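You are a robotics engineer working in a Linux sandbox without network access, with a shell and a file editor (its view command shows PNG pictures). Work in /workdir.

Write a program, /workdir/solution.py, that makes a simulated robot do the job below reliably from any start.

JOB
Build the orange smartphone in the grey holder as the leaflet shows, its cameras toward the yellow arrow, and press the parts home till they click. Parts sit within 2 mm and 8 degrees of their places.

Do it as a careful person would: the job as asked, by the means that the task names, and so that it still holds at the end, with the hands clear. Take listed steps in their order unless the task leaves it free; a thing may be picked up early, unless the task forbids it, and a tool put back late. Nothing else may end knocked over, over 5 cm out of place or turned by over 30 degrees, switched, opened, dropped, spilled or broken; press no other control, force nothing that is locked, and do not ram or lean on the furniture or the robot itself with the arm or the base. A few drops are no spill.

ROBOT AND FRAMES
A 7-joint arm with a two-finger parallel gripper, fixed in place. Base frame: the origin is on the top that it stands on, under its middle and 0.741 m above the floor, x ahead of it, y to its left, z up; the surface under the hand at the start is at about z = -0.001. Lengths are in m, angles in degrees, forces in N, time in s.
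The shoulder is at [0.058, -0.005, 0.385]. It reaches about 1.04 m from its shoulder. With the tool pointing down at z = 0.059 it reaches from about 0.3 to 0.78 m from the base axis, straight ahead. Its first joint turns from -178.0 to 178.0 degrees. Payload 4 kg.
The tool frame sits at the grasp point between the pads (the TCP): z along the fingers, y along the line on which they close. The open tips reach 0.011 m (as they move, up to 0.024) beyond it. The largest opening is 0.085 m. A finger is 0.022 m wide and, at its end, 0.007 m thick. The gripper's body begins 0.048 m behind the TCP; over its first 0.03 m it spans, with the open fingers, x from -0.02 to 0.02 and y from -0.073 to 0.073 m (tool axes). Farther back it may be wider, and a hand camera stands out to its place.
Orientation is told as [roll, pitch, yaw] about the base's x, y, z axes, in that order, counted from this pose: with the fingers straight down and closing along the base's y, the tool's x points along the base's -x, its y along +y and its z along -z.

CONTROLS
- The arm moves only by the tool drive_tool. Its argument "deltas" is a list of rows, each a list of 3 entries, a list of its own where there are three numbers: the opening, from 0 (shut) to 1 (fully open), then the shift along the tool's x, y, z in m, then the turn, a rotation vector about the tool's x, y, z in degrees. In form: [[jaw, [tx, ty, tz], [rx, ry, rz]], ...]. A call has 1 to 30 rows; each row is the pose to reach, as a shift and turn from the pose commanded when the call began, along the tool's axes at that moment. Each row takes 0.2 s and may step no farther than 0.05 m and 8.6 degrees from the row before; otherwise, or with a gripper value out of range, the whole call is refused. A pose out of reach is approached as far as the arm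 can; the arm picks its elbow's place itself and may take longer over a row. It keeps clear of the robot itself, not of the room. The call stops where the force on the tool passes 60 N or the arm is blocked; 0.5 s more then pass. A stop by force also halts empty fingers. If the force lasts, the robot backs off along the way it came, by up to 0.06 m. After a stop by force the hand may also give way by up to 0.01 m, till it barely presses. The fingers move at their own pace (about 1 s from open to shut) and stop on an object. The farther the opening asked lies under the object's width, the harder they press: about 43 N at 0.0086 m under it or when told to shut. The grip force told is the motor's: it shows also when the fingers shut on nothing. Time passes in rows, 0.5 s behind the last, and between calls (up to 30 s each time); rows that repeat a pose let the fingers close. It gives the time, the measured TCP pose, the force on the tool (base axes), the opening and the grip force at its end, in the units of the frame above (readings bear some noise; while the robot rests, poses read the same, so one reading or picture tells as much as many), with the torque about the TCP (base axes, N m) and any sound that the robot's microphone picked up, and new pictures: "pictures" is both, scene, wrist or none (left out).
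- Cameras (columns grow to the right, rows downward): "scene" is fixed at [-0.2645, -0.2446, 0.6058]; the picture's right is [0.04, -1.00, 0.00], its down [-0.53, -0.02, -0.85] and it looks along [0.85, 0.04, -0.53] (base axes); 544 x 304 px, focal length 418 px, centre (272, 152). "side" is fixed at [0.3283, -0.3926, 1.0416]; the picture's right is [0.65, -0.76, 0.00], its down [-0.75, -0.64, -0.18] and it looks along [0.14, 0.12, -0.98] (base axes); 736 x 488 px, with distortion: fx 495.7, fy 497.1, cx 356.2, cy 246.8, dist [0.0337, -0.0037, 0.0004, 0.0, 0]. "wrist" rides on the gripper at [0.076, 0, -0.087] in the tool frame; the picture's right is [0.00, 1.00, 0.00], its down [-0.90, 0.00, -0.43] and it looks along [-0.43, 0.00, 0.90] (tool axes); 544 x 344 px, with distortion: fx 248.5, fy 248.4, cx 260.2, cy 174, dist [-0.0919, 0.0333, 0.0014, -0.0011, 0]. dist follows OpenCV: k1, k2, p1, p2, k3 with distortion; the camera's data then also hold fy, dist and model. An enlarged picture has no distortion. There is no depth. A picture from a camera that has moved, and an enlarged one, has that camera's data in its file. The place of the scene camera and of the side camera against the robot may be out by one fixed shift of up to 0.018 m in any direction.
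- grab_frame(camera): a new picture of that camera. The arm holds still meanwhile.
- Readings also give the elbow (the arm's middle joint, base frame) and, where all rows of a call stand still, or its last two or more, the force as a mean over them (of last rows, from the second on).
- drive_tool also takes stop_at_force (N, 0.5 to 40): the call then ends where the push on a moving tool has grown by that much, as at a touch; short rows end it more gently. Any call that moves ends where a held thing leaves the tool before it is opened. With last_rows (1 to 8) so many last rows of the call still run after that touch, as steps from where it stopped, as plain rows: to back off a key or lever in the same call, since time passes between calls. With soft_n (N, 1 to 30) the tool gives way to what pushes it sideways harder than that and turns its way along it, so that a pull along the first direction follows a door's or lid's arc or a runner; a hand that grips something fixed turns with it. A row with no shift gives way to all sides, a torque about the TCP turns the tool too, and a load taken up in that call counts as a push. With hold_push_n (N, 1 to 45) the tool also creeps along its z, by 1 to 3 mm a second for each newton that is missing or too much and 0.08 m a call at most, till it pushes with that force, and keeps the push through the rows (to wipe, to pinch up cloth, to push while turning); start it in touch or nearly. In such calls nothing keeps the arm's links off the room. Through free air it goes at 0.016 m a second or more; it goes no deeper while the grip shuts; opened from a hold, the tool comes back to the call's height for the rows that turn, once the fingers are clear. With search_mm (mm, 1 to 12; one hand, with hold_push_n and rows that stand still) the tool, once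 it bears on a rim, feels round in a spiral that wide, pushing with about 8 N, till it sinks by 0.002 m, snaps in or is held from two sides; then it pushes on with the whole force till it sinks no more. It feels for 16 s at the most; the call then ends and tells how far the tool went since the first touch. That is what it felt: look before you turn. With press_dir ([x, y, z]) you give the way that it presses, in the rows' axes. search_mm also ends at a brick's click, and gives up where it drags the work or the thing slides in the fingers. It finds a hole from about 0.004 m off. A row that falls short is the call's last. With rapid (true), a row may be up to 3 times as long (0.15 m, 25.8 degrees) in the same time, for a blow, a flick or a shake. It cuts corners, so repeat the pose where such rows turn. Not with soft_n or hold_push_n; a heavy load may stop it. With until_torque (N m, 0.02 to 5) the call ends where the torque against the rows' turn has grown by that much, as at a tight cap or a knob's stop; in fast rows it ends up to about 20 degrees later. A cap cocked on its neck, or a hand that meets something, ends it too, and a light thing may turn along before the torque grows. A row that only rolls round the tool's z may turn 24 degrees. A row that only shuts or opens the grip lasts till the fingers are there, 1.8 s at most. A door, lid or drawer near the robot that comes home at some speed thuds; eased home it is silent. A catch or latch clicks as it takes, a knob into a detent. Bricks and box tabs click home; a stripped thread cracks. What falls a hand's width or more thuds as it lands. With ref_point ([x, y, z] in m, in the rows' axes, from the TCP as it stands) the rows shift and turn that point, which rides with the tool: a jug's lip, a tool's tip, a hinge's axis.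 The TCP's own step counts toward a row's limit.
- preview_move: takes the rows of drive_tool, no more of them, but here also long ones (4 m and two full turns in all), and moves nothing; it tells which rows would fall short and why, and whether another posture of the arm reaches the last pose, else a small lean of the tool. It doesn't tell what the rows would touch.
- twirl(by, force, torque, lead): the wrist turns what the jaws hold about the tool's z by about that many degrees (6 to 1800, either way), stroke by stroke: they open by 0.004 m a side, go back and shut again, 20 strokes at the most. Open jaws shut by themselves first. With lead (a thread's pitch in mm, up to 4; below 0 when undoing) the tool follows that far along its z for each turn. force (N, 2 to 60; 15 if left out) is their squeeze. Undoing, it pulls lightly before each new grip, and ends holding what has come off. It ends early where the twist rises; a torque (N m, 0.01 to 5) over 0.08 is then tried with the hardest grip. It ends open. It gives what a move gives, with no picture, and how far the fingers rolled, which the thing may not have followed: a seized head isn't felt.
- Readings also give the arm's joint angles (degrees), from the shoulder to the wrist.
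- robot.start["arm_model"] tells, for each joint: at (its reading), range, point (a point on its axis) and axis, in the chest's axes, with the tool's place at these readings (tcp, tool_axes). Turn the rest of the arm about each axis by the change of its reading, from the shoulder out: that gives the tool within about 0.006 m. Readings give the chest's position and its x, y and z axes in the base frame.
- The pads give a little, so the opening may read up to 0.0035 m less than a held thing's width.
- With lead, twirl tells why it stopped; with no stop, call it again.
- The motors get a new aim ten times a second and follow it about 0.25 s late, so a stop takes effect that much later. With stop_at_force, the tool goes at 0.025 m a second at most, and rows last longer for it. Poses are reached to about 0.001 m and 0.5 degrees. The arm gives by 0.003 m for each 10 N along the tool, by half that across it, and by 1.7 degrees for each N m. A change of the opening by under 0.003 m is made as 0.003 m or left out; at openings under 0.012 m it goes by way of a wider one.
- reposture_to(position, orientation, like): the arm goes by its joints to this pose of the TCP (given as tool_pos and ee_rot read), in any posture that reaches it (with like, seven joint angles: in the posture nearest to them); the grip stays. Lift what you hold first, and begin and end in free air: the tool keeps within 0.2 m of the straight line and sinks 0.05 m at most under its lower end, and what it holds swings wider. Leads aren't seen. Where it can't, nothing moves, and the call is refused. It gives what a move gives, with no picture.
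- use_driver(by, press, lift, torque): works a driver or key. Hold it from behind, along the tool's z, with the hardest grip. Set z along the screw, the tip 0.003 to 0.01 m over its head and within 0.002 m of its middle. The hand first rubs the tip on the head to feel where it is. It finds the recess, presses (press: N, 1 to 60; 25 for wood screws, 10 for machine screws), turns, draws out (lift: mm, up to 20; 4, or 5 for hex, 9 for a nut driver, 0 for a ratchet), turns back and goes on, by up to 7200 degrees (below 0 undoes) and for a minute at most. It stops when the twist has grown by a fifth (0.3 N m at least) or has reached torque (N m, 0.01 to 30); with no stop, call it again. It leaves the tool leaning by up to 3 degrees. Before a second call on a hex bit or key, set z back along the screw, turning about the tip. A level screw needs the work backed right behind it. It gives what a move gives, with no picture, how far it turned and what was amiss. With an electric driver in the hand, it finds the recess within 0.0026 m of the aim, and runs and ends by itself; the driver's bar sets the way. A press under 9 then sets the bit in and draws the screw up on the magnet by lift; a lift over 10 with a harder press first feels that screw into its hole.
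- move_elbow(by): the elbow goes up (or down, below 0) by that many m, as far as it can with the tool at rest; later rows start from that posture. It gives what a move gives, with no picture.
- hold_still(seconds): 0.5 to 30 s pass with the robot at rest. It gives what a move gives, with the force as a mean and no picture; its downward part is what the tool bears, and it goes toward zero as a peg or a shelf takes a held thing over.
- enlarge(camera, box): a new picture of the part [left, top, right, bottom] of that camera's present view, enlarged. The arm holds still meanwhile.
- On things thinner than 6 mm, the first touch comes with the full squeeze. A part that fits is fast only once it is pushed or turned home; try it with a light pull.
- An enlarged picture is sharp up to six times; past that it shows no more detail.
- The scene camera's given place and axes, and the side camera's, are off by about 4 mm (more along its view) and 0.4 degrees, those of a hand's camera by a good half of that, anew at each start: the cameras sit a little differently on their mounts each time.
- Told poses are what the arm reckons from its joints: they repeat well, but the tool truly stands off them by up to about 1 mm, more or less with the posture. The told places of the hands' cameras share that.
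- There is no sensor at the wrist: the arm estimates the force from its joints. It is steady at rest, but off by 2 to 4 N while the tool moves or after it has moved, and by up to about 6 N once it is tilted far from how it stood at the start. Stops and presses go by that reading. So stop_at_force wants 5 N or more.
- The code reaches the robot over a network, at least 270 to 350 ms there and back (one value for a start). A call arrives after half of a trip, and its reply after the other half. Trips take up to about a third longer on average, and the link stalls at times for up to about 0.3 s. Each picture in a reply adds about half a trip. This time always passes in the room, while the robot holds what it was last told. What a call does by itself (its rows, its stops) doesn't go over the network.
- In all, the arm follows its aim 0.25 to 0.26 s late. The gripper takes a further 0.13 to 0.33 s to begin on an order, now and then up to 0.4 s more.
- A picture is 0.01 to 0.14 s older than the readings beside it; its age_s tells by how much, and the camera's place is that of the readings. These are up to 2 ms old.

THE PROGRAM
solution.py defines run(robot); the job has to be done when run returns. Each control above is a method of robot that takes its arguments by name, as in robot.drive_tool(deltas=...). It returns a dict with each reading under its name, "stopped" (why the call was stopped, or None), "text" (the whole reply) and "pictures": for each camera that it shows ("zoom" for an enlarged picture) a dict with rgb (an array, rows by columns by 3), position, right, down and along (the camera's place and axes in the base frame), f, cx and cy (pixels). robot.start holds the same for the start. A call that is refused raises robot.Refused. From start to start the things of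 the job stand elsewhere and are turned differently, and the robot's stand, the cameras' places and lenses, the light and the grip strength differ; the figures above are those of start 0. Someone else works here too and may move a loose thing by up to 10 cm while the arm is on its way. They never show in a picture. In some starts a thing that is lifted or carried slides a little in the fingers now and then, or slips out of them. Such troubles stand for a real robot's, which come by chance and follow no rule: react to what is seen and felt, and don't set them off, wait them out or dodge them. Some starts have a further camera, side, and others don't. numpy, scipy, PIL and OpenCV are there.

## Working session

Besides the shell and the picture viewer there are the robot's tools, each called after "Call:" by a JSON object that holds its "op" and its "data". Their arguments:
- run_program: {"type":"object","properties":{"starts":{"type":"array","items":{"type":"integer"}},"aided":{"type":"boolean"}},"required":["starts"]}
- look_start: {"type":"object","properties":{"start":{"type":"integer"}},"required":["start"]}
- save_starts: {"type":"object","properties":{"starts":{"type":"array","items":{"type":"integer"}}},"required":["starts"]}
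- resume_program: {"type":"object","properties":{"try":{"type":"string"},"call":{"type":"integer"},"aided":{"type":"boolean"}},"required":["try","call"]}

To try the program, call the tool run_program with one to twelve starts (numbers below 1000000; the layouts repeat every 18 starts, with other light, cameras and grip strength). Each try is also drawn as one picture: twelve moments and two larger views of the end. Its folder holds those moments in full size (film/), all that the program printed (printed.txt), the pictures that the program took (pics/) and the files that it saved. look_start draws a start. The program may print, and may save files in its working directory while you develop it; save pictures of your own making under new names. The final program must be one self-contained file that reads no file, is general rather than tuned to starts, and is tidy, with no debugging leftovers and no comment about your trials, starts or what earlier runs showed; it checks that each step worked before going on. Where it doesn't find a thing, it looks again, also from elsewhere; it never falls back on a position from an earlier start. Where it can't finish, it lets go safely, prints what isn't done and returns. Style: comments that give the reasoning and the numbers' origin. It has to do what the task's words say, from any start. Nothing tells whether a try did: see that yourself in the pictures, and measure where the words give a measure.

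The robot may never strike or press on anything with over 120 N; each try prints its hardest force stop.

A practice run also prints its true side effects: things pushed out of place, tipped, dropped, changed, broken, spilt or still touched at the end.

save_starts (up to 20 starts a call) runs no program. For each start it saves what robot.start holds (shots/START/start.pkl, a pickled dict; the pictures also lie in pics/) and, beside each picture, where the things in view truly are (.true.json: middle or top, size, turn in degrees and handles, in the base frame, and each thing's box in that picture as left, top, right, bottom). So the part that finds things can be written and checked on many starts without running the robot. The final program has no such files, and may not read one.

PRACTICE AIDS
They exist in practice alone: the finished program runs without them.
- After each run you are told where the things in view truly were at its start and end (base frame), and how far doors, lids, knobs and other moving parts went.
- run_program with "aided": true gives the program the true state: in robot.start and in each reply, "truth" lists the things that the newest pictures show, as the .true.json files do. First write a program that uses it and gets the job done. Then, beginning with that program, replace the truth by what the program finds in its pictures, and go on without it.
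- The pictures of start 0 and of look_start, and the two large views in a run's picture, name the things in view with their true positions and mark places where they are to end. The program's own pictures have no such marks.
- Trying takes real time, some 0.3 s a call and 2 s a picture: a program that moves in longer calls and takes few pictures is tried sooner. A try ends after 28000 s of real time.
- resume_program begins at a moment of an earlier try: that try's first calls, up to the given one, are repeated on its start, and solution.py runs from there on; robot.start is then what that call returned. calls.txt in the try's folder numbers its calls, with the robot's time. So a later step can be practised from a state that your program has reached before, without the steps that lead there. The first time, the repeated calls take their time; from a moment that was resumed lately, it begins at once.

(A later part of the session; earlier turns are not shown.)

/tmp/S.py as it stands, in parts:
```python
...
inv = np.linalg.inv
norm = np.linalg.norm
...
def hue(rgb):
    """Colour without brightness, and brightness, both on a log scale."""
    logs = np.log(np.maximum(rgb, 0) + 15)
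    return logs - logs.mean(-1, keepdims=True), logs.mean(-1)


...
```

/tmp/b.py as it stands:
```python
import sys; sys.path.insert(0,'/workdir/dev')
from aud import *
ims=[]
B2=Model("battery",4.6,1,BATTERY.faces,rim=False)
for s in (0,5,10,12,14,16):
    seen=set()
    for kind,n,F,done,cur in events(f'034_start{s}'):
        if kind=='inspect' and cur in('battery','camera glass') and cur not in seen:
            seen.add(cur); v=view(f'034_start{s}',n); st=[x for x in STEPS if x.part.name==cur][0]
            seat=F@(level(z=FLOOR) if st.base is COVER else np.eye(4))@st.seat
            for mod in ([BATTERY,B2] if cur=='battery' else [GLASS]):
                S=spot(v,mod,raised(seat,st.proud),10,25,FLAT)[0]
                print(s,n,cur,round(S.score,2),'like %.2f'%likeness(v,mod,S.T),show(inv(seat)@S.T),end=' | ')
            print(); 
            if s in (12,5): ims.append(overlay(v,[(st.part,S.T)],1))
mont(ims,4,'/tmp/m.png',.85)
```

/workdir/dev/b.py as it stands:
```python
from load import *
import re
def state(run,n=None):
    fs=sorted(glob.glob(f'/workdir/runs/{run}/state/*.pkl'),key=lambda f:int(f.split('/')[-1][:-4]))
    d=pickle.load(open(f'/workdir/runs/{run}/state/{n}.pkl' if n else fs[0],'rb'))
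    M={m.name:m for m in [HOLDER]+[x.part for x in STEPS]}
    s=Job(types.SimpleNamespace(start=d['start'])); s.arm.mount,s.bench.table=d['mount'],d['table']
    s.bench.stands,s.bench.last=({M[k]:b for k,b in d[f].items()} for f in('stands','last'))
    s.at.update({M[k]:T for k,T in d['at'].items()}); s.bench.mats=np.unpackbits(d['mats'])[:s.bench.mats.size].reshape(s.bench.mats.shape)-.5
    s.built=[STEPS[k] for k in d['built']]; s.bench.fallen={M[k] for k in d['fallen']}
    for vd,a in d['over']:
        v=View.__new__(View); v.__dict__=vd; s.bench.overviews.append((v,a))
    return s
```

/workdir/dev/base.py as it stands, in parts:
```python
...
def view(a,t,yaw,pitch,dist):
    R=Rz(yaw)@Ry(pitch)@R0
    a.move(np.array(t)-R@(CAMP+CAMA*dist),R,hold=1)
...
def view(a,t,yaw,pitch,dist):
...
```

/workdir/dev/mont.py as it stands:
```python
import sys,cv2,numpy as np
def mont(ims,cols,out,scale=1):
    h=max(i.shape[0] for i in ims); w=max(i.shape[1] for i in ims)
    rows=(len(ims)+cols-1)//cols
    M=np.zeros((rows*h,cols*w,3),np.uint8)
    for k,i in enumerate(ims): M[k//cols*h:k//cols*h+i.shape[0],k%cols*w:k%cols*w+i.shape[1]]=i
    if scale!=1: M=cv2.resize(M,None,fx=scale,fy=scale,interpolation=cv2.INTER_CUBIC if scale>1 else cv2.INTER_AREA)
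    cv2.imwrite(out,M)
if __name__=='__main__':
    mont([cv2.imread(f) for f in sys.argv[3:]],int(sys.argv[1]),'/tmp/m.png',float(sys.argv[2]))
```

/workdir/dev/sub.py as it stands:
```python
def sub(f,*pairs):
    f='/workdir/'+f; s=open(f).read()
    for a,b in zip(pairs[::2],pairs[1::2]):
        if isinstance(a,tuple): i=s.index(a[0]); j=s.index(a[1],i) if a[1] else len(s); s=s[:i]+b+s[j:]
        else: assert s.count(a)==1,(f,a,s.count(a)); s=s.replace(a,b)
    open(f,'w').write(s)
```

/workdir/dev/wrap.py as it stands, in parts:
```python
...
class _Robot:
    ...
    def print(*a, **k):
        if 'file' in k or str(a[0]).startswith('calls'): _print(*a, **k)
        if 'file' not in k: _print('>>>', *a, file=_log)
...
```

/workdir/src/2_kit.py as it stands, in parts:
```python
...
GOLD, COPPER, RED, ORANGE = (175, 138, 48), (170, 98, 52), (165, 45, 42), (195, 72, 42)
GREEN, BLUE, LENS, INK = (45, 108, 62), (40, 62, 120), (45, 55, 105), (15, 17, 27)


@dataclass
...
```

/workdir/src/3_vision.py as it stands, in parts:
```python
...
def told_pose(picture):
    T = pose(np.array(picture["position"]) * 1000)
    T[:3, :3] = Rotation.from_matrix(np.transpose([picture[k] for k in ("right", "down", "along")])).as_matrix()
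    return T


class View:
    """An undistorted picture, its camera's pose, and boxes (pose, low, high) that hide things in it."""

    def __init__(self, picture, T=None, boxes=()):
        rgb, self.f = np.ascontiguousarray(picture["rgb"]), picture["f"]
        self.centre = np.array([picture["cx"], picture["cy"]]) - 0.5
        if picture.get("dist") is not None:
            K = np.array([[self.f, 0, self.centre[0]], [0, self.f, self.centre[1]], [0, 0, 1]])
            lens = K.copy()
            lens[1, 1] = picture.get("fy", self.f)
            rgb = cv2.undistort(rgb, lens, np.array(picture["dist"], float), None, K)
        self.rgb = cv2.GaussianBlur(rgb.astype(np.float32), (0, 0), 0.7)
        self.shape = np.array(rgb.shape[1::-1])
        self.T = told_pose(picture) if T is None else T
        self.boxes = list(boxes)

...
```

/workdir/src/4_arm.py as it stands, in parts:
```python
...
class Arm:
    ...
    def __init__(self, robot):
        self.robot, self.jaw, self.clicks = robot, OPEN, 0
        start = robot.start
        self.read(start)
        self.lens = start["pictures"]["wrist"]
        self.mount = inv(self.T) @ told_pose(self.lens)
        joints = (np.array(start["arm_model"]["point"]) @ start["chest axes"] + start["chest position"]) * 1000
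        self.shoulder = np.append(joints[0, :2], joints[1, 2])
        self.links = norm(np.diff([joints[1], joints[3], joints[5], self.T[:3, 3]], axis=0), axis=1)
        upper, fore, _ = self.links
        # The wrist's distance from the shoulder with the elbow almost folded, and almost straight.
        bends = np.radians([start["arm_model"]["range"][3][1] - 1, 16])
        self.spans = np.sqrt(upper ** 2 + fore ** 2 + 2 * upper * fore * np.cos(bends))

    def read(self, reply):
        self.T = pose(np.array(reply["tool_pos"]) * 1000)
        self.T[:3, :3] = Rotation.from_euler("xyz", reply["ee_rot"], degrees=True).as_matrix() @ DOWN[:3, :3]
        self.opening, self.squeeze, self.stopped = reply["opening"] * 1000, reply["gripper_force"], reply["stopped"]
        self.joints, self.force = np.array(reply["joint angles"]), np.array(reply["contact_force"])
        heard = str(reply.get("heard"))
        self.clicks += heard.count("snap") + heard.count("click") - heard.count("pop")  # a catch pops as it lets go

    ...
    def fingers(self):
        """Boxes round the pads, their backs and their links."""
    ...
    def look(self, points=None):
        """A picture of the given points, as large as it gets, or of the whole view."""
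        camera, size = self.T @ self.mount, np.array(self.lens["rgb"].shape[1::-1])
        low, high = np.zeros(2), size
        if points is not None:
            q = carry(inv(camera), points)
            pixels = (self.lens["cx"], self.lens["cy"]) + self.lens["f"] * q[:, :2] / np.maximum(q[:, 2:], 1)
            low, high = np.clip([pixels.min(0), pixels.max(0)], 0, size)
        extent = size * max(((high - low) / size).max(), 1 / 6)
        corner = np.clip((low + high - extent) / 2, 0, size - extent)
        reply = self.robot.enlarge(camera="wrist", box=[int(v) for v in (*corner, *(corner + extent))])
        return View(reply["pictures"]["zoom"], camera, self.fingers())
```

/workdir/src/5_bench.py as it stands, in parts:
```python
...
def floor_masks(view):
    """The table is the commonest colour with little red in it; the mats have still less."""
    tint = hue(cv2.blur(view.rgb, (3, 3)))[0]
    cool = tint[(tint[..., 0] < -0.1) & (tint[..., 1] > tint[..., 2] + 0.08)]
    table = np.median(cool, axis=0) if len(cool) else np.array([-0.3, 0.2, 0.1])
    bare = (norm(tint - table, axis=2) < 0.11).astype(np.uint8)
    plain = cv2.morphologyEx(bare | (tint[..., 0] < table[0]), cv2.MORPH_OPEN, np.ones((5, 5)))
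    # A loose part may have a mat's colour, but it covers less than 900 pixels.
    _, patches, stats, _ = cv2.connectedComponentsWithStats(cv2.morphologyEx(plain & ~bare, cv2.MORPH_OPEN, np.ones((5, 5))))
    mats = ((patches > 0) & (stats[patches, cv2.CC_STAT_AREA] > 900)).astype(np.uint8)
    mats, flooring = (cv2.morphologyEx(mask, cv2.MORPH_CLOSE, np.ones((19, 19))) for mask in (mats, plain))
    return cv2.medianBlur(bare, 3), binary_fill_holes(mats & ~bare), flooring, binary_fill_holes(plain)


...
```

```bash
cd /workdir
cat dev/load.py dev/wrap.py | head -150; head -c 2500 runs/065_start76/log.txt; du -sh runs/* | sort -h | tail -12
```

```text
import glob,sys,types,pickle,json,time
sys.path.insert(0,'/workdir/dev')
from mont import mont
open('/tmp/S.py','w').write(''.join(open(f).read() for f in sorted(glob.glob('/workdir/src/*.py'))))
sys.path.insert(0,'/tmp')
from S import *
np.set_printoptions(precision=2,suppress=True,linewidth=200)
def show(T): return np.r_[T[:3,3],yaw_of(T),tilt_of(T)].round(1)
def truth(i):
    T={}
    for f in glob.glob(f'/workdir/shots/{i}/pics/*.true.json'):
        for t in json.load(open(f))['things']: T[t['name']]=t
    return T
def view(run,n):
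    d=pickle.load(open(sorted(glob.glob(f'/workdir/runs/{run}*'))[0]+f'/v/{n}.pkl','rb')); v=View.__new__(View); v.__dict__=d; v.rgb=v.rgb.astype(np.float32); return v
def overlay(v,items,scale=2):
    im=cv2.resize(np.ascontiguousarray(v.rgb[...,::-1].astype(np.uint8)),None,fx=scale,fy=scale,interpolation=cv2.INTER_CUBIC)
    for model,T in items:
        P=carry(T,edges_of(model,T,v.T[:3,3])[0])
        for p in v.pixels(P)[v.shows(P)]: cv2.circle(im,tuple(int(round(((x+.5)*scale-.5)*16)) for x in p),14,(0,255,255),-1,cv2.LINE_AA,4)
    return im

# ---- DEV WRAPPER
import pickle, sys, time, traceback, os
np.set_printoptions(precision=2, suppress=True, linewidth=200)
_log = open('log.txt', 'w', buffering=1); _N = [0]; TRUTH = {}
def show(T): return str(np.r_[T[:3, 3], yaw_of(T), tilt_of(T)].round(2).tolist())
def dbg(*a): print('   #', *a, file=_log)
class _Robot:
    def __init__(s, r):
        s._r = r; s.start = r.start; s.Refused = r.Refused
        for t in r.start.get('truth') or []: TRUTH[t['name']] = t
    def __getattr__(s, n):
        def call(**k):
            _N[0] += 1
            if _N[0] > CFG.get('calls', 9e9) or time.time() - _T0 > CFG.get('real', 9e9): raise SystemExit('limit')
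            who = '<'.join(f.name for f in traceback.extract_stack()[::-1][1:7] if f.name not in ('command', '_drive2', '_pick2'))
            try: r = getattr(s._r, n)(**k)
            except s.Refused as e: print(_N[0], n, who, 'REFUSED', e, file=_log); raise
            for t in r.get('truth') or []: TRUTH[t['name']] = t
            try: watch(r.get('truth') or [])
            except Exception as e: dbg('watch', repr(e))
            o = {a: b for a, b in k.items() if a not in ('deltas', 'camera', 'position', 'orientation', 'like')}
            if 'tool_pos' in r:
                extra = {a: b for a, b in r.items() if a not in s.start and a not in ('truth', 'pictures') and 'mean' not in a and 'joints allow' not in a and 'stopped' not in a}
                odd = [l for l in r['text'].split('\n') if l.split(':')[0] not in r and not l.startswith('stopped')]
                if odd: extra['TEXT'] = odd
                print(_N[0], who, len(k.get('deltas', [])), o or '', 't', r['time'], (np.array(r['tool_pos']) * 1000).round(1).tolist(), r['ee_rot'], 'F', r['contact_force'], 'o', round(r['opening'] * 1000, 1), r['gripper_force'],
                      np.round(r['joint angles']).astype(int).tolist() if 'travel' in who else '', (r['stopped'] or '')[11:50], extra or '', file=_log)
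            else: print(_N[0], who, o, file=_log)
            return r
        return call
os.makedirs('v', exist_ok=True)
_look = Arm.look
def _look2(s, *a, **k):
    v = _look(s, *a, **k); v.n = _N[0]; v.tool = s.T
    d = dict(v.__dict__); d['rgb'] = np.clip(v.rgb + .5, 0, 255).astype(np.uint8); pickle.dump(d, open(f'v/{v.n}.pkl', 'wb'))
    return v
Arm.look = _look2
def draw(v, model, T):
    if not hasattr(v, 'im'): v.im = np.ascontiguousarray(np.clip(v.rgb[..., ::-1], 0, 255).astype(np.uint8))
    P = carry(T, edges_of(model, T, v.T[:3, 3])[0])
    for p in v.pixels(P)[v.shows(P)]: cv2.circle(v.im, tuple(int(round(x * 16)) for x in p), 10, (0, 255, 255), -1, cv2.LINE_AA, 4)
    cv2.putText(v.im, str(getattr(v, 'n', 0)), (4, 18), 0, .6, (255, 0, 255), 2); cv2.imwrite(f'v/{getattr(v, "n", 0)}.jpg', v.im)
_fit = fit
def fit(model, views, T, *a, **k):
    R, share = _fit(model, views, T, *a, **k)
    who = traceback.extract_stack()[-2].name
    if who not in ('spot', '<genexpr>', 'shows_face'):
        dbg('fit', who, model.name, [getattr(v, 'n', 0) for v in views], show(R), 'd', (inv(T) @ R)[:3, 3], turn_of(inv(T) @ R), 'share %.2f' % share)
        for v in views: draw(v, model, R)
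    return R, share
_spot = spot
def spot(view, model, *a, **k):
    t = time.process_time(); S = _spot(view, model, *a, **k)
    if S and S[0].score > .25 and not any(f.name in ("survey", "find_holder", "search", "readings", "audit") for f in traceback.extract_stack()): dbg('spot', model.name, getattr(view, 'n', 0), [(round(float(s.score), 2), show(s.T)) for s in S[:2]], '%.1fs' % (time.process_time() - t)); draw(view, model, S[0].T)
    return S
def _wrap(cls, name, after):
    f = getattr(cls, name)
    def g(s, *a, **k):
        r = f(s, *a, **k); after(s, r, *a); return r
    setattr(cls, name, g)
_wrap(Job, 'plan', lambda s, h, step: dbg('RES plan', step.part.name, ([step.part] + step.part.overturned).index(s.bench.shape(step.part)), show(s.at[step.part]), h and ('w', h.grip.width, 'yaw', round(yaw_of(h.grip.T)), 'shift', round(float(h.grip.shift), 1), 'lean', h.grip.lean, 'foot 0', 'turn', 0 if h.direct else f'tip{h.release:.0f}', 'doubts', int(s.bench.doubts(s.at[step.part] @ h.grip.T)))))
_wrap(Job, 'inspect', lambda s, m, step: dbg('RES inspect', _N[0], step.part.name, show(inv(s.seat(step)) @ s.at[step.part])))
_loc = Job.locate
def _loc2(s, base, view):
    T = s.at[base]; _loc(s, base, view); d = inv(T) @ s.at[base]; draw(view, base, s.at[base])
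    dbg('fit locate', base.name, [view.n], show(s.at[base]), 'd', show(d))
    if norm(d[:2, 3]) > .7 and base is not HOLDER: dbg('RES shift %.1f' % norm(d[:2, 3]))
Job.locate = _loc2
_wrap(Job, 'nudge', lambda s, m, step: dbg('RES nudge', _N[0]))
_wrap(Job, 'feel', lambda s, z, T, d: dbg('RES feel', _N[0], 'z %.2f off %.2f' % (z, z - T[2, 3])))
_wrap(Job, 'check_hold', lambda s, r, v: dbg('RES hold', v.n, (s.hold.grip.T @ s.hold.T)[:3, 3], turn_of(s.hold.grip.T @ s.hold.T), 'o %.1f' % s.arm.opening))
_wrap(Job, 'check_hold', lambda s, r, v: abs((s.hold.T - s.hold.taken)[:3, 3]).max() > .3 and dbg('RES slide', v.n, (s.hold.T - s.hold.taken)[:3, 3].round(1)))
_wrap(Bench, 'search', lambda s, r, p: dbg('RES search', _N[0], show(s.at[p]), 'cpu %.0f' % time.process_time()))
_wrap(Bench, 'examine', lambda s, r, p: dbg('RES examine', r.n, ([p] + p.overturned).index(s.shape(p)), show(s.at[p])))
_wrap(Bench, 'readings', lambda s, r, p, v, *a: (dbg('readings', v.n, [(round(float(x.score), 2), ([p] + p.overturned).index(x.shape), show(x.T)) for x in r[:2]]), r and draw(v, r[0].shape, r[0].T)))
_wrap(Job, 'drag_out', lambda s, r, p: dbg('RES drag'))
_wrap(Job, 'swing', lambda s, r, p: dbg('RES swing'))
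_wrap(Bench, 'survey', lambda s, r, *a: dbg('RES survey', _N[0], 'missing', [x.name for x in a[0] if x not in s.at], 'cpu %.0f' % time.process_time()))
MODELS = {m.name: m for m in [HOLDER] + [x.part for x in STEPS]}
_fp = Job.fit_part; _ALL = list(STEPS)
def _fp2(s, step):
    os.makedirs('state', exist_ok=True)
    pickle.dump(dict(at={m.name: T for m, T in s.at.items()}, built=[_ALL.index(x) for x in s.built], clicked=[_ALL.index(x) for x in s.clicked], steps=[_ALL.index(x) for x in STEPS], table=s.bench.table, mount=s.arm.mount, jaw=s.arm.jaw, stands={m.name: b for m, b in s.bench.stands.items()}, last={m.name: b for m, b in s.bench.last.items()}, n=_N[0], mats=np.packbits(s.bench.mats > 0), fallen=[m.name for m in s.bench.fallen],
                     start=_START[0], over=[({k: x for k, x in v.__dict__.items() if k not in ('rgb', 'im')}, a) for v, a in s.bench.overviews]), open(f'state/{_N[0]}.pkl', 'wb'))
    dbg('RES ======', step.part.name, 'call', _N[0], 'real %.0f' % (time.time() - _T0))
    if os.path.exists('/workdir/STOP') or step.part.name == CFG.get('stop'): raise SystemExit('stop')
    _TRIES[step] = _TRIES.get(step, 0) + 1
    if _TRIES[step] > CFG.get('tries', 99):
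        if step.part is FRAME or not CFG.get('skip'): raise SystemExit('tries')
        print('SKIP'); STEPS[:] = [x for x in STEPS if x is not step and x.base is not step.part]; return
    return _fp(s, step)
_TRIES = {}
Job.fit_part = _fp2
_START = [None]; _T0 = time.time()
import json
CFG = json.load(open('/workdir/dev/cfg.json'))
_prep = Job.prepare
def _prep2(s):
    if not _STATE: return _prep(s)
    d = _STATE[0]; s.arm.read(_STATE[1]); s.arm.mount, s.arm.jaw, s.bench.table = d['mount'], d['jaw'], d['table']; s.bench.stands, s.bench.last = ({MODELS[k]: b for k, b in d[f].items()} for f in ('stands', 'last'))
    s.at.update({MODELS[k]: T for k, T in d['at'].items()}); s.built, s.clicked, STEPS[:] = ([_ALL[k] for k in d[f]] for f in ('built', 'clicked', 'steps'))
    s.bench.mats = np.unpackbits(d['mats'])[:s.bench.mats.size].reshape(s.bench.mats.shape) - .5; s.bench.fallen = {MODELS[k] for k in d['fallen']}
    for vd, a in d['over']:
        v = View.__new__(View); v.__dict__ = vd; s.bench.overviews.append((v, a))
Job.prepare = _prep2
_STATE = []
_run0 = run
def _run(robot):
    if 'wrist' not in robot.start.get('pictures', {}):
        if 'cases' in CFG: CFG.update(min(CFG['cases'], key=lambda c: abs(c['time'] - robot.start['time'])))
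        d = pickle.load(open(CFG['state'], 'rb')); _STATE[:] = d, robot.start; robot.start = d['start']; _N[0] = d['n']
    _START[0] = robot.start
    if CFG.get('only'): STEPS[:] = [x for x in STEPS if any(k in x.part.name for k in CFG['only'])]
    _run0(robot)
def run(robot):
    t = time.time()
    global print
    _print = print
    def print(*a, **k):
        if 'file' in k or str(a[0]).startswith('calls'): _print(*a, **k)
        if 'file' not in k: _print('>>>', *a, file=_log)
    try: _run(_Robot(robot))
    except BaseException: print(traceback.format_exc()[-100:]); dbg(traceback.format_exc())
    print('calls', _N[0], 'real %.0f cpu %.0f' % (time.time() - t, time.process_time()))
import builtins; print = builtins.print
# forced drops for testing the recovery: cfg "drop" = chance per first carry
_rng = np.random.default_rng(); _DROP = [None, set()]
_drive = Arm.drive; _pick = Job.pick
1 suggestions<find_holder<prepare<_prep2<attempt<<genexpr> {}
2 drive<follow<travel<oversee<find_holder 11  t 4.7 [338.4, -433.8, 310.0] [0.0, 0.0, 32.6] F [-0.7, -0.1, 0.8] o 0.0 31.7 [-60, 33, -4, 80, 2, 68, -92]  
3 look<_look2<oversee<find_holder<prepare<_prep2 {'box': [0, 0, 544, 344]}
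4 look<_look2<tiles<survey<g<prepare {'box': [100, 0, 425, 205]}
5 look<_look2<tiles<survey<g<prepare {'box': [17, 0, 309, 184]}
6 look<_look2<tiles<survey<g<prepare {'box': [262, 0, 544, 178]}
7 drive<follow<travel<oversee<tiles 10  t 11.5 [326.5, -298.7, 309.9] [-0.2, 0.0, 41.7] F [0.3, -0.4, 1.5] o 0.0 32.1 [-53, 18, -6, 103, 2, 58, -92]  
8 look<_look2<oversee<tiles<survey<g {'box': [0, 0, 544, 344]}
9 look<_look2<tiles<survey<g<prepare {'box': [101, 0, 421, 202]}
10 look<_look2<tiles<survey<g<prepare {'box': [0, 1, 341, 217]}
11 look<_look2<tiles<survey<g<prepare {'box': [249, 0, 544, 186]}
12 drive<follow<travel<oversee<tiles 12  t 18.4 [214.2, -444.2, 310.1] [0.2, 0.3, 19.2] F [1.1, -0.2, 0.7] o 0.0 32.1 [-69, 27, 3, 90, -1, 64, -89]  
13 look<_look2<oversee<tiles<survey<g {'box': [0, 0, 544, 344]}
14 look<_look2<tiles<survey<g<prepare {'box': [98, 0, 420, 203]}
15 look<_look2<tiles<survey<g<prepare {'box': [4, 0, 307, 191]}
16 drive<follow<travel<oversee<tiles 15  t 24.8 [455.4, -280.4, 310.7] [-0.1, 0.0, 54.4] F [-0.3, -1.4, 0.5] o 0.0 32.1 [-42, 29, -11, 87, 6, 65, -95]  
17 look<_look2<oversee<tiles<survey<g {'box': [0, 0, 544, 344]}
18 look<_look2<tiles<survey<g<prepare {'box': [100, 0, 419, 201]}
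19 look<_look2<tiles<survey<g<prepare {'box': [220, 0, 544, 204]}
20 drive<follow<travel<oversee<tiles 14  t 31.2 [478.3, -524.7, 309.8] [0.1, -0.1, 38.9] F [-0.4, -0.5, -0.7] o 0.0 31.6 [-52, 58, -3, 30, 3, 92, -90]  
21 look<_look2<oversee<tiles<survey<g {'box': [0, 0, 544, 344]}
22 look<_look2<tiles<survey<g<prepare {'box': [86, 0, 405, 201]}
23 drive<follow<travel<oversee<tiles 19  t 37.6 [85.4, -459.6, 308.9] [-0.2, -0.2, 2.9] F [0.0, -0.7, 0.5] o 0.0 32.3 [-85, 25, 4, 92, -2, 62, -88]  
24 look<_look2<oversee<tiles<survey<g {'box': [0, 0, 544, 344]}
25 look<_look2<tiles<survey<g<prepare {'box': [101, 0, 420, 201]}
26 look<_look2<tiles<survey<g<prepare {'box': [209, 0, 521, 197]}
27 look<_look2<tiles<survey<g<prepare {'box': [0, 0, 326, 206]}
28 drive<follow<travel<oversee<tiles 15  t 45.1 [341.8, -607.5, 309.3] [0.4, 0.0, 24.7] F [1.1, 0.2, 0.1] o 0.0 31.9 [-65, 58, 0, 30, 0, 93, -90]  
29 look<_look2<oversee<tiles<survey<g {'box': [0, 0, 544, 344]}
30 look<_431M	runs/063_start57
437M	runs/065_start69
452M	runs/063_start58
457M	runs/063_start60
483M	runs/063_start61
508M	runs/065_start71
515M	runs/065_start66
534M	runs/065_start68
551M	runs/065_start70
568M	runs/063_start56
592M	runs/065_start65
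782M	runs/065_start73
```

```bash
cd /workdir; du -sh runs/065_start65/*; grep -v '^[0-9]' runs/065_start76/log.txt | head -20 | cut -c1-250
cd dev; python3 - <<E
from b import *
ims=[]
for n in (3,8):
    v=view('065_start76',n); m=floor_masks(v)
    ims+= [v.rgb[...,::-1].astype(np.uint8)]+[np.dstack([x.astype(np.uint8)*255]*3) for x in (m[0],m[1],m[3])]
    tint = hue(cv2.blur(v.rgb, (3, 3)))[0]
    cool = tint[(tint[..., 0] < -0.1) & (tint[..., 1] > tint[..., 2] + 0.08)]
    print(np.median(cool,0),len(cool))
cv2.imwrite('/tmp/m.png',cv2.resize(np.vstack([np.hstack(ims[:4]),np.hstack(ims[4:])]),None,fx=.7,fy=.7))
E
```

```text
20K	runs/065_start65/calls.txt
2.8M	runs/065_start65/film
1.4M	runs/065_start65/film.png
156K	runs/065_start65/log.txt
57M	runs/065_start65/pics
4.0K	runs/065_start65/printed.txt
112K	runs/065_start65/solution.py
395M	runs/065_start65/state
136M	runs/065_start65/v
   # RES survey 63 missing ['frame'] cpu 15
   # readings 67 []
   # readings 68 []
   # readings 69 []
   # readings 70 []
   # readings 71 []
   # readings 72 []
   # readings 76 []
   # readings 77 []
   # readings 78 []
   # readings 79 []
   # readings 80 []
   # readings 82 []
   # readings 83 []
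   # readings 85 []
   # readings 89 []
   # readings 90 []
   # readings 91 []
   # readings 93 []
   # readings 94 []
[-0.4   0.26  0.14] 10940
[-0.39  0.26  0.14] 7278
```

View /tmp/m.png

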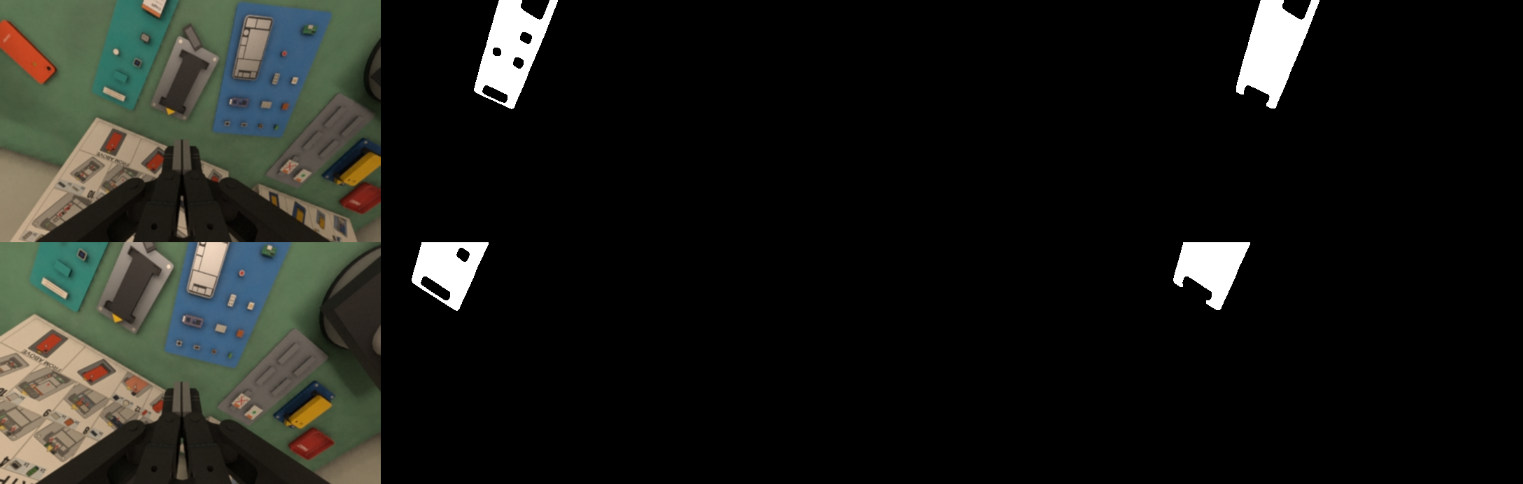

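Call:
{"op": "save_starts", "data": {"starts": [1000,1001,1002,1003,1004,1005,1006,1007,1008,1009,1010,1011,1012,1013,1014,1015,1016,1017,1018,76]}}

```text
shots/1000: start.pkl, pics/000_scene.true.json, pics/000_wrist.true.json, pics/000_side.true.json
shots/1001: start.pkl, pics/000_scene.true.json, pics/000_wrist.true.json, pics/000_side.true.json
shots/1002: start.pkl, pics/000_scene.true.json, pics/000_wrist.true.json, pics/000_side.true.json
shots/1003: start.pkl, pics/000_scene.true.json, pics/000_wrist.true.json, pics/000_side.true.json
shots/1004: start.pkl, pics/000_scene.true.json, pics/000_wrist.true.json, pics/000_side.true.json
shots/1005: start.pkl, pics/000_scene.true.json, pics/000_wrist.true.json, pics/000_side.true.json
shots/1006: start.pkl, pics/000_scene.true.json, pics/000_wrist.true.json, pics/000_side.true.json
shots/1007: start.pkl, pics/000_scene.true.json, pics/000_wrist.true.json, pics/000_side.true.json
shots/1008: start.pkl, pics/000_scene.true.json, pics/000_wrist.true.json, pics/000_side.true.json
shots/1009: start.pkl, pics/000_scene.true.json, pics/000_wrist.true.json, pics/000_side.true.json
shots/1010: start.pkl, pics/000_scene.true.json, pics/000_wrist.true.json, pics/000_side.true.json
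shots/1011: start.pkl, pics/000_scene.true.json, pics/000_wrist.true.json, pics/000_side.true.json
shots/1012: start.pkl, pics/000_scene.true.json, pics/000_wrist.true.json, pics/000_side.true.json
shots/1013: start.pkl, pics/000_scene.true.json, pics/000_wrist.true.json, pics/000_side.true.json
shots/1014: start.pkl, pics/000_scene.true.json, pics/000_wrist.true.json, pics/000_side.true.json
shots/1015: start.pkl, pics/000_scene.true.json, pics/000_wrist.true.json, pics/000_side.true.json
shots/1016: start.pkl, pics/000_scene.true.json, pics/000_wrist.true.json, pics/000_side.true.json
shots/1017: start.pkl, pics/000_scene.true.json, pics/000_wrist.true.json, pics/000_side.true.json
shots/1018: start.pkl, pics/000_scene.true.json, pics/000_wrist.true.json, pics/000_side.true.json
shots/76: start.pkl, pics/000_scene.true.json, pics/000_wrist.true.json, pics/000_side.true.json
```

Call:
{"op": "save_starts", "data": {"starts": [1020,1021,1022,1023,1024,1025,1026,1027,1028,1029,1030,1031,1032,1033,1034,1035,1036,1037,1038,1039]}}

```text
shots/1020: start.pkl, pics/000_scene.true.json, pics/000_wrist.true.json, pics/000_side.true.json
shots/1021: start.pkl, pics/000_scene.true.json, pics/000_wrist.true.json, pics/000_side.true.json
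shots/1022: start.pkl, pics/000_scene.true.json, pics/000_wrist.true.json, pics/000_side.true.json
shots/1023: start.pkl, pics/000_scene.true.json, pics/000_wrist.true.json, pics/000_side.true.json
shots/1024: start.pkl, pics/000_scene.true.json, pics/000_wrist.true.json, pics/000_side.true.json
shots/1025: start.pkl, pics/000_scene.true.json, pics/000_wrist.true.json, pics/000_side.true.json
shots/1026: start.pkl, pics/000_scene.true.json, pics/000_wrist.true.json, pics/000_side.true.json
shots/1027: start.pkl, pics/000_scene.true.json, pics/000_wrist.true.json, pics/000_side.true.json
shots/1028: start.pkl, pics/000_scene.true.json, pics/000_wrist.true.json, pics/000_side.true.json
shots/1029: start.pkl, pics/000_scene.true.json, pics/000_wrist.true.json, pics/000_side.true.json
shots/1030: start.pkl, pics/000_scene.true.json, pics/000_wrist.true.json, pics/000_side.true.json
shots/1031: start.pkl, pics/000_scene.true.json, pics/000_wrist.true.json, pics/000_side.true.json
shots/1032: start.pkl, pics/000_scene.true.json, pics/000_wrist.true.json, pics/000_side.true.json
shots/1033: start.pkl, pics/000_scene.true.json, pics/000_wrist.true.json, pics/000_side.true.json
shots/1034: start.pkl, pics/000_scene.true.json, pics/000_wrist.true.json, pics/000_side.true.json
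shots/1035: start.pkl, pics/000_scene.true.json, pics/000_wrist.true.json, pics/000_side.true.json
shots/1036: start.pkl, pics/000_scene.true.json, pics/000_wrist.true.json, pics/000_side.true.json
shots/1037: start.pkl, pics/000_scene.true.json, pics/000_wrist.true.json, pics/000_side.true.json
shots/1038: start.pkl, pics/000_scene.true.json, pics/000_wrist.true.json, pics/000_side.true.json
shots/1039: start.pkl, pics/000_scene.true.json, pics/000_wrist.true.json, pics/000_side.true.json
```

Call:
{"op": "save_starts", "data": {"starts": [1040,1041,1042,1043,1044,1045,1046,1047,1048,1049,1050,1051,1052,1053,1054,1055,1056,1057,1058,1059]}}

```text
shots/1040: start.pkl, pics/000_scene.true.json, pics/000_wrist.true.json, pics/000_side.true.json
shots/1041: start.pkl, pics/000_scene.true.json, pics/000_wrist.true.json, pics/000_side.true.json
shots/1042: start.pkl, pics/000_scene.true.json, pics/000_wrist.true.json, pics/000_side.true.json
shots/1043: start.pkl, pics/000_scene.true.json, pics/000_wrist.true.json, pics/000_side.true.json
shots/1044: start.pkl, pics/000_scene.true.json, pics/000_wrist.true.json, pics/000_side.true.json
shots/1045: start.pkl, pics/000_scene.true.json, pics/000_wrist.true.json, pics/000_side.true.json
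shots/1046: start.pkl, pics/000_scene.true.json, pics/000_wrist.true.json, pics/000_side.true.json
shots/1047: start.pkl, pics/000_scene.true.json, pics/000_wrist.true.json, pics/000_side.true.json
shots/1048: start.pkl, pics/000_scene.true.json, pics/000_wrist.true.json, pics/000_side.true.json
shots/1049: start.pkl, pics/000_scene.true.json, pics/000_wrist.true.json, pics/000_side.true.json
shots/1050: start.pkl, pics/000_scene.true.json, pics/000_wrist.true.json, pics/000_side.true.json
shots/1051: start.pkl, pics/000_scene.true.json, pics/000_wrist.true.json, pics/000_side.true.json
shots/1052: start.pkl, pics/000_scene.true.json, pics/000_wrist.true.json, pics/000_side.true.json
shots/1053: start.pkl, pics/000_scene.true.json, pics/000_wrist.true.json, pics/000_side.true.json
shots/1054: start.pkl, pics/000_scene.true.json, pics/000_wrist.true.json, pics/000_side.true.json
shots/1055: start.pkl, pics/000_scene.true.json, pics/000_wrist.true.json, pics/000_side.true.json
shots/1056: start.pkl, pics/000_scene.true.json, pics/000_wrist.true.json, pics/000_side.true.json
shots/1057: start.pkl, pics/000_scene.true.json, pics/000_wrist.true.json, pics/000_side.true.json
shots/1058: start.pkl, pics/000_scene.true.json, pics/000_wrist.true.json, pics/000_side.true.json
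shots/1059: start.pkl, pics/000_scene.true.json, pics/000_wrist.true.json, pics/000_side.true.json
```

```bash
cd /workdir; rm -rf runs/063*/state runs/064*/state runs/0[0-5]*/state; for r in 65 66 67 68 69 70 71 72 74; do ls runs/065_start$r/state | sort -n | tail -n +3 | sed "s#^#runs/065_start$r/state/#" | xargs rm; done; rm -rf runs/06[345]*/pics; du -sh runs shots; ls -d runs/*/v
```

```text
3.7G	runs
289M	shots
runs/063_start56/v
runs/063_start57/v
runs/063_start58/v
runs/063_start59/v
runs/063_start60/v
runs/063_start61/v
runs/063_start62/v
runs/063_start63/v
runs/065_start46/v
runs/065_start65/v
runs/065_start66/v
runs/065_start67/v
runs/065_start68/v
runs/065_start69/v
runs/065_start70/v
runs/065_start71/v
runs/065_start72/v
runs/065_start73/v
runs/065_start74/v
runs/065_start76/v
```

```bash
cd /workdir; cd dev; python3 - <<E
from b import *
import os
ids=sorted(int(x) for x in os.listdir('../shots'))
ims=[]
for i in ids:
    s=pickle.load(open(f'../shots/{i}/start.pkl','rb'))
    im=np.ascontiguousarray(s['pictures']['wrist']['rgb'][...,::-1])
    im=cv2.resize(im,(190,120),interpolation=cv2.INTER_AREA); cv2.putText(im,str(i),(2,12),0,.45,(255,0,255),1)
    ims.append(im)
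while len(ims)%9: ims.append(ims[0]*0)
cv2.imwrite('/tmp/m.png',np.vstack([np.hstack(ims[k:k+9]) for k in range(0,len(ims),9)]))
E
```

```text
(no output)
```

View /tmp/m.png

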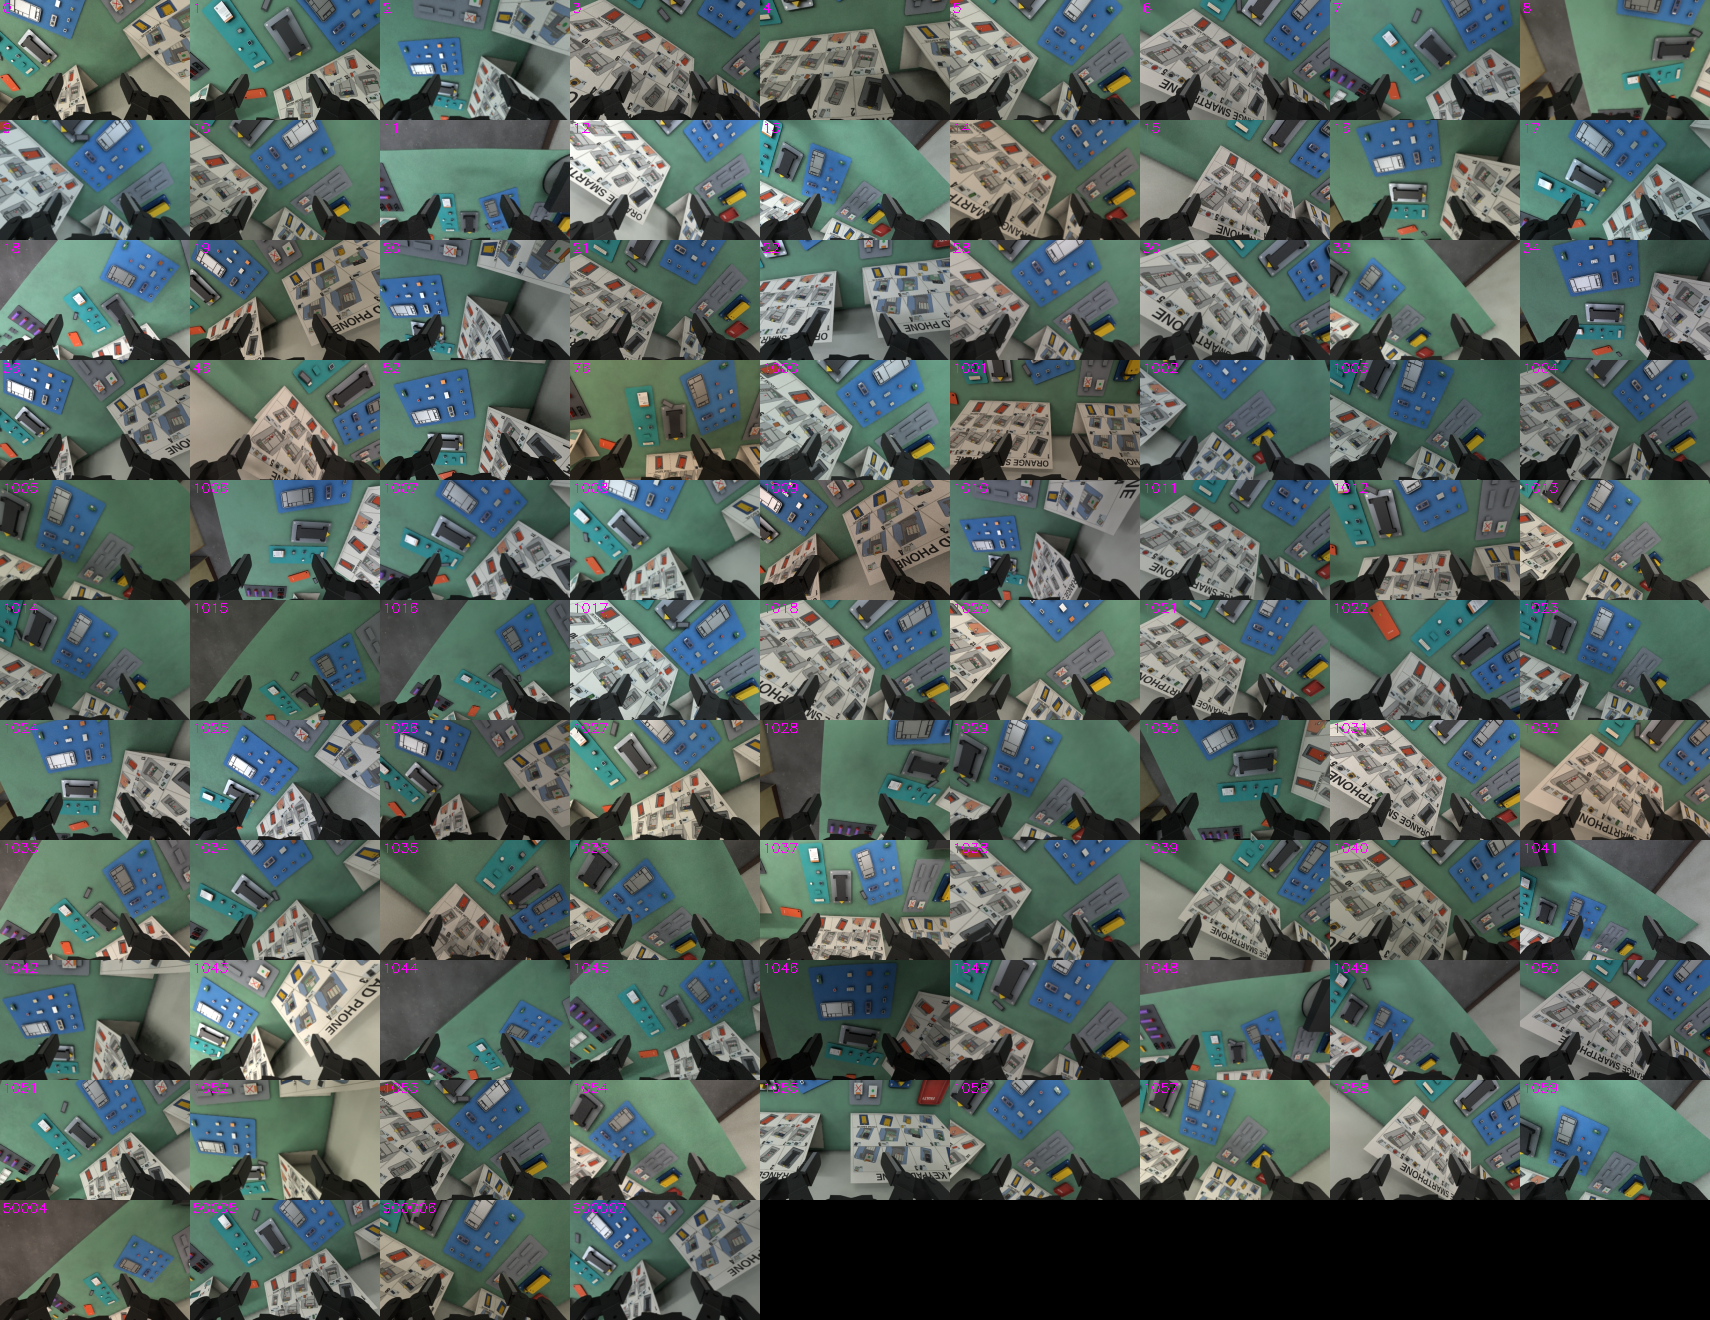

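```bash
cd /workdir/dev; python3 - <<E
from b import *
import os
ids=sorted(int(x) for x in os.listdir('../shots'))
R=[]
for i in ids:
    s=pickle.load(open(f'../shots/{i}/start.pkl','rb'))
    rgb=cv2.blur(s['pictures']['wrist']['rgb'].astype(np.float32),(5,5))
    t,l=hue(rgb)
    g=(t[...,1]>t[...,0]+.08)&(t[...,1]>t[...,2]+.05)
    tab=np.median(rgb[g],0)
    grip=rgb[320:340,60:130].reshape(-1,3).mean(0)
    R.append((i,g.mean(),*tab,*hue(tab)[0],*grip,*(np.log(tab)-np.log(tab).mean()),*(np.log(grip)-np.log(grip).mean())))
R=np.array(R); o=np.argsort(R[:,5]); 
print(R[o[:8]]);print(R[o[-14:]]); print(R.mean(0),R.std(0),R[:,1].min(),sep='\n')
print(np.corrcoef(R[:,11],R[:,14])[0,1],np.corrcoef(R[:,13],R[:,16])[0,1], (R[:,11:14]-R[:,14:17]).std(0),(R[:,11:14]-R[:,14:17]).mean(0))
o=np.argsort(R[:,3]);print(R[o[:6],:11]);print(R[o[-6:],:11])
E
```

```text
[[  17.      0.39   80.64  125.4   109.96   -0.22    0.17    0.05   24.5    29.8    29.67   -0.25    0.19    0.06   -0.13    0.07    0.06]
 [   9.      0.29   81.8   124.88  111.32   -0.21    0.16    0.05   27.48   31.19   31.46   -0.24    0.18    0.06   -0.09    0.04    0.05]
 [1002.      0.45   69.84  103.44   91.52   -0.19    0.15    0.04   39.34   42.48   42.89   -0.22    0.17    0.05   -0.05    0.02    0.03]
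 [1059.      0.56   94.56  141.12  119.76   -0.19    0.17    0.02   29.57   32.77   32.04   -0.21    0.19    0.02   -0.06    0.04    0.02]
 [1017.      0.2    87.    128.96  111.32   -0.19    0.16    0.03   37.64   41.21   41.02   -0.21    0.18    0.03   -0.06    0.03    0.03]
 [1003.      0.39   61.8    93.4    79.6    -0.18    0.16    0.02   21.27   24.12   23.3    -0.22    0.19    0.03   -0.07    0.05    0.02]
 [  13.      0.46   96.88  142.64  122.56   -0.18    0.16    0.02   36.8    39.37   39.09   -0.21    0.18    0.03   -0.04    0.02    0.02]
 [   2.      0.36   81.64  120.16  104.46   -0.18    0.15    0.03   20.1    23.17   21.79   -0.21    0.18    0.04   -0.07    0.07    0.01]]
[[  1054.        0.42    106.92    142.12    113.96     -0.1       0.15     -0.05     40.83     39.16     35.64     -0.12      0.17     -0.05      0.06      0.02     -0.08]
 [900006.        0.37     71.88     97.76     76.16     -0.1       0.16     -0.05     22.35     21.71     18.27     -0.12      0.19     -0.06      0.08      0.05     -0.12]
 [  1043.        0.17    121.68    158.6     130.08     -0.1       0.14     -0.04     37.36     37.01     32.89     -0.11      0.15     -0.04      0.05      0.04     -0.08]
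 [  1033.        0.48    106.52    139.08    112.08     -0.09      0.14     -0.05     37.16     34.59     30.72     -0.11      0.16     -0.05      0.09      0.02     -0.1 ]
 [     0.        0.33     92.92    123.6      96.2      -0.09      0.16     -0.06     46.44     44.42     39.46     -0.11      0.18     -0.07      0.07      0.02     -0.09]
 [  1035.        0.4      71.96     94.88     75.44     -0.09      0.14     -0.05     26.16     24.16     21.47     -0.11      0.17     -0.06      0.09      0.01     -0.11]
 [    46.        0.29     91.2     116.68     93.6      -0.08      0.14     -0.06     36.92     33.97     30.68     -0.09      0.16     -0.06      0.09      0.01     -0.1 ]
 [ 50004.        0.41     93.92    121.48     94.52     -0.08      0.15     -0.07     30.44     26.64     22.33     -0.09      0.17     -0.08      0.15      0.01     -0.16]
 [    19.        0.19     72.48     93.48     73.64     -0.08      0.14     -0.06     24.38     23.4      20.24     -0.09      0.16     -0.07      0.08      0.03     -0.11]
 [    14.        0.21     76.84     99.72     77.08     -0.08      0.15     -0.07     28.34     26.64     22.83     -0.09      0.17     -0.08      0.09      0.03     -0.12]
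 [  1001.        0.24     66.4      85.74     66.92     -0.07      0.14     -0.07     25.39     23.33     20.24     -0.09      0.17     -0.08      0.1       0.02     -0.12]
 [  1032.        0.26     85.92    110.36     85.72     -0.07      0.15     -0.07     29.73     26.82     22.85     -0.08      0.17     -0.08      0.12      0.02     -0.14]
 [  1009.        0.16     75.92     93.64     74.52     -0.05      0.12     -0.07     22.34     20.75     18.32     -0.06      0.15     -0.08      0.09      0.02     -0.11]
 [    76.        0.51     92.2     116.84     86.56     -0.05      0.16     -0.1      30.55     26.38     20.4      -0.06      0.18     -0.12      0.18      0.04     -0.22]]
[20865.53     0.35    81.84   114.09    94.95    -0.14     0.15    -0.01    28.2     28.94    27.03    -0.16     0.17    -0.01     0.       0.03    -0.04]
[129818.29      0.1      12.06     16.24     14.68      0.03      0.01      0.03      7.01      6.77      6.69      0.04      0.01      0.04      0.05      0.02      0.05]
0.15862260601915185
0.9336001981763841 0.9680663116833017 [0.02 0.01 0.02] [-0.16  0.14  0.03]
[[1046.      0.45   47.04   67.6    54.44   -0.13    0.15   -0.02    6.73    7.31    6.35]
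 [1026.      0.31   62.6    84.64   69.24   -0.11    0.14   -0.03   18.58   19.65   17.3 ]
 [1001.      0.24   66.4    85.74   66.92   -0.07    0.14   -0.07   25.39   23.33   20.24]
 [1004.      0.28   63.04   90.8    76.52   -0.15    0.15    0.     19.72   21.71   21.03]
 [1003.      0.39   61.8    93.4    79.6    -0.18    0.16    0.02   21.27   24.12   23.3 ]
 [  19.      0.19   72.48   93.48   73.64   -0.08    0.14   -0.06   24.38   23.4    20.24]]
[[1059.      0.56   94.56  141.12  119.76   -0.19    0.17    0.02   29.57   32.77   32.04]
 [1054.      0.42  106.92  142.12  113.96   -0.1     0.15   -0.05   40.83   39.16   35.64]
 [  13.      0.46   96.88  142.64  122.56   -0.18    0.16    0.02   36.8    39.37   39.09]
 [  11.      0.44  102.84  146.52  127.4    -0.17    0.15    0.02   30.57   30.94   30.78]
 [1043.      0.17  121.68  158.6   130.08   -0.1     0.14   -0.04   37.36   37.01   32.89]
 [  18.      0.47  119.56  164.16  143.68   -0.15    0.14    0.01   38.57   38.98   38.23]]
```

```bash
cd /workdir; python3 - <<'E'
exec(open('dev/sub.py').read())
sub('src/3_vision.py','''class View:
    """An undistorted''','''def white_balance(rgb):
    """Gains for red, green and blue that give the table, which is most of what is green, its own colour."""
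    tint = hue(cv2.blur(rgb.astype(np.float32), (5, 5)))[0]
    green = (tint[..., 1] > tint[..., 0] + 0.08) & (tint[..., 1] > tint[..., 2] + 0.05)
    gains = TABLE / np.median(np.vstack([rgb[green], TABLE]), axis=0)
    return gains / gains.mean()


class View:
    """An undistorted''',
'T=None, boxes=()):','T=None, boxes=(), gains=1.0):',
'cv2.GaussianBlur(rgb.astype(np.float32), (0, 0), 0.7)','cv2.GaussianBlur((rgb * gains).astype(np.float32), (0, 0), 0.7)')
sub('src/2_kit.py','(15, 17, 27)\n','(15, 17, 27)\nTABLE = (82, 114, 95)\n')
sub('src/4_arm.py','''        self.mount = inv(self.T) @ told_pose(self.lens)
''','''        self.mount, self.gains = inv(self.T) @ told_pose(self.lens), white_balance(self.lens["rgb"])
''','camera, self.fingers())','camera, self.fingers(), self.gains)')
sub('src/5_bench.py','''    """The table is the commonest colour with little red in it; the mats have still less."""
    tint = hue(cv2.blur(view.rgb, (3, 3)))[0]
    cool = tint[(tint[..., 0] < -0.1) & (tint[..., 1] > tint[..., 2] + 0.08)]
    table = np.median(cool, axis=0) if len(cool) else np.array([-0.3, 0.2, 0.1])
''','''    """The table has little red in its colour, and the mats have still less."""
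    tint, table = hue(cv2.blur(view.rgb, (3, 3)))[0], hue(TABLE)[0]
    table = np.median(np.vstack([tint[norm(tint - table, axis=2) < 0.11], table]), axis=0)
''')
E
cd dev; python3 - <<'E'
from b import *
import os
ids=sorted(int(x) for x in os.listdir('../shots'))
ims=[]
for i in [76,1009,1032,1001,17,9,1002,1046,1043,18,1026,1010]:
    s=pickle.load(open(f'../shots/{i}/start.pkl','rb')); p=s['pictures']['wrist']
    v=View(p,gains=white_balance(p['rgb'])); m=floor_masks(v)
    im=np.clip(v.rgb[...,::-1],0,255).astype(np.uint8)
    k=np.dstack([m[1]*200,m[0]*200,m[3]*100]).astype(np.uint8)
    ims+=[cv2.resize(x,(272,172),interpolation=cv2.INTER_AREA) for x in (im,k)]
cv2.imwrite('/tmp/m.png',np.vstack([np.hstack(ims[k:k+6]) for k in range(0,len(ims),6)]))
E
```

```text
(no output)
```

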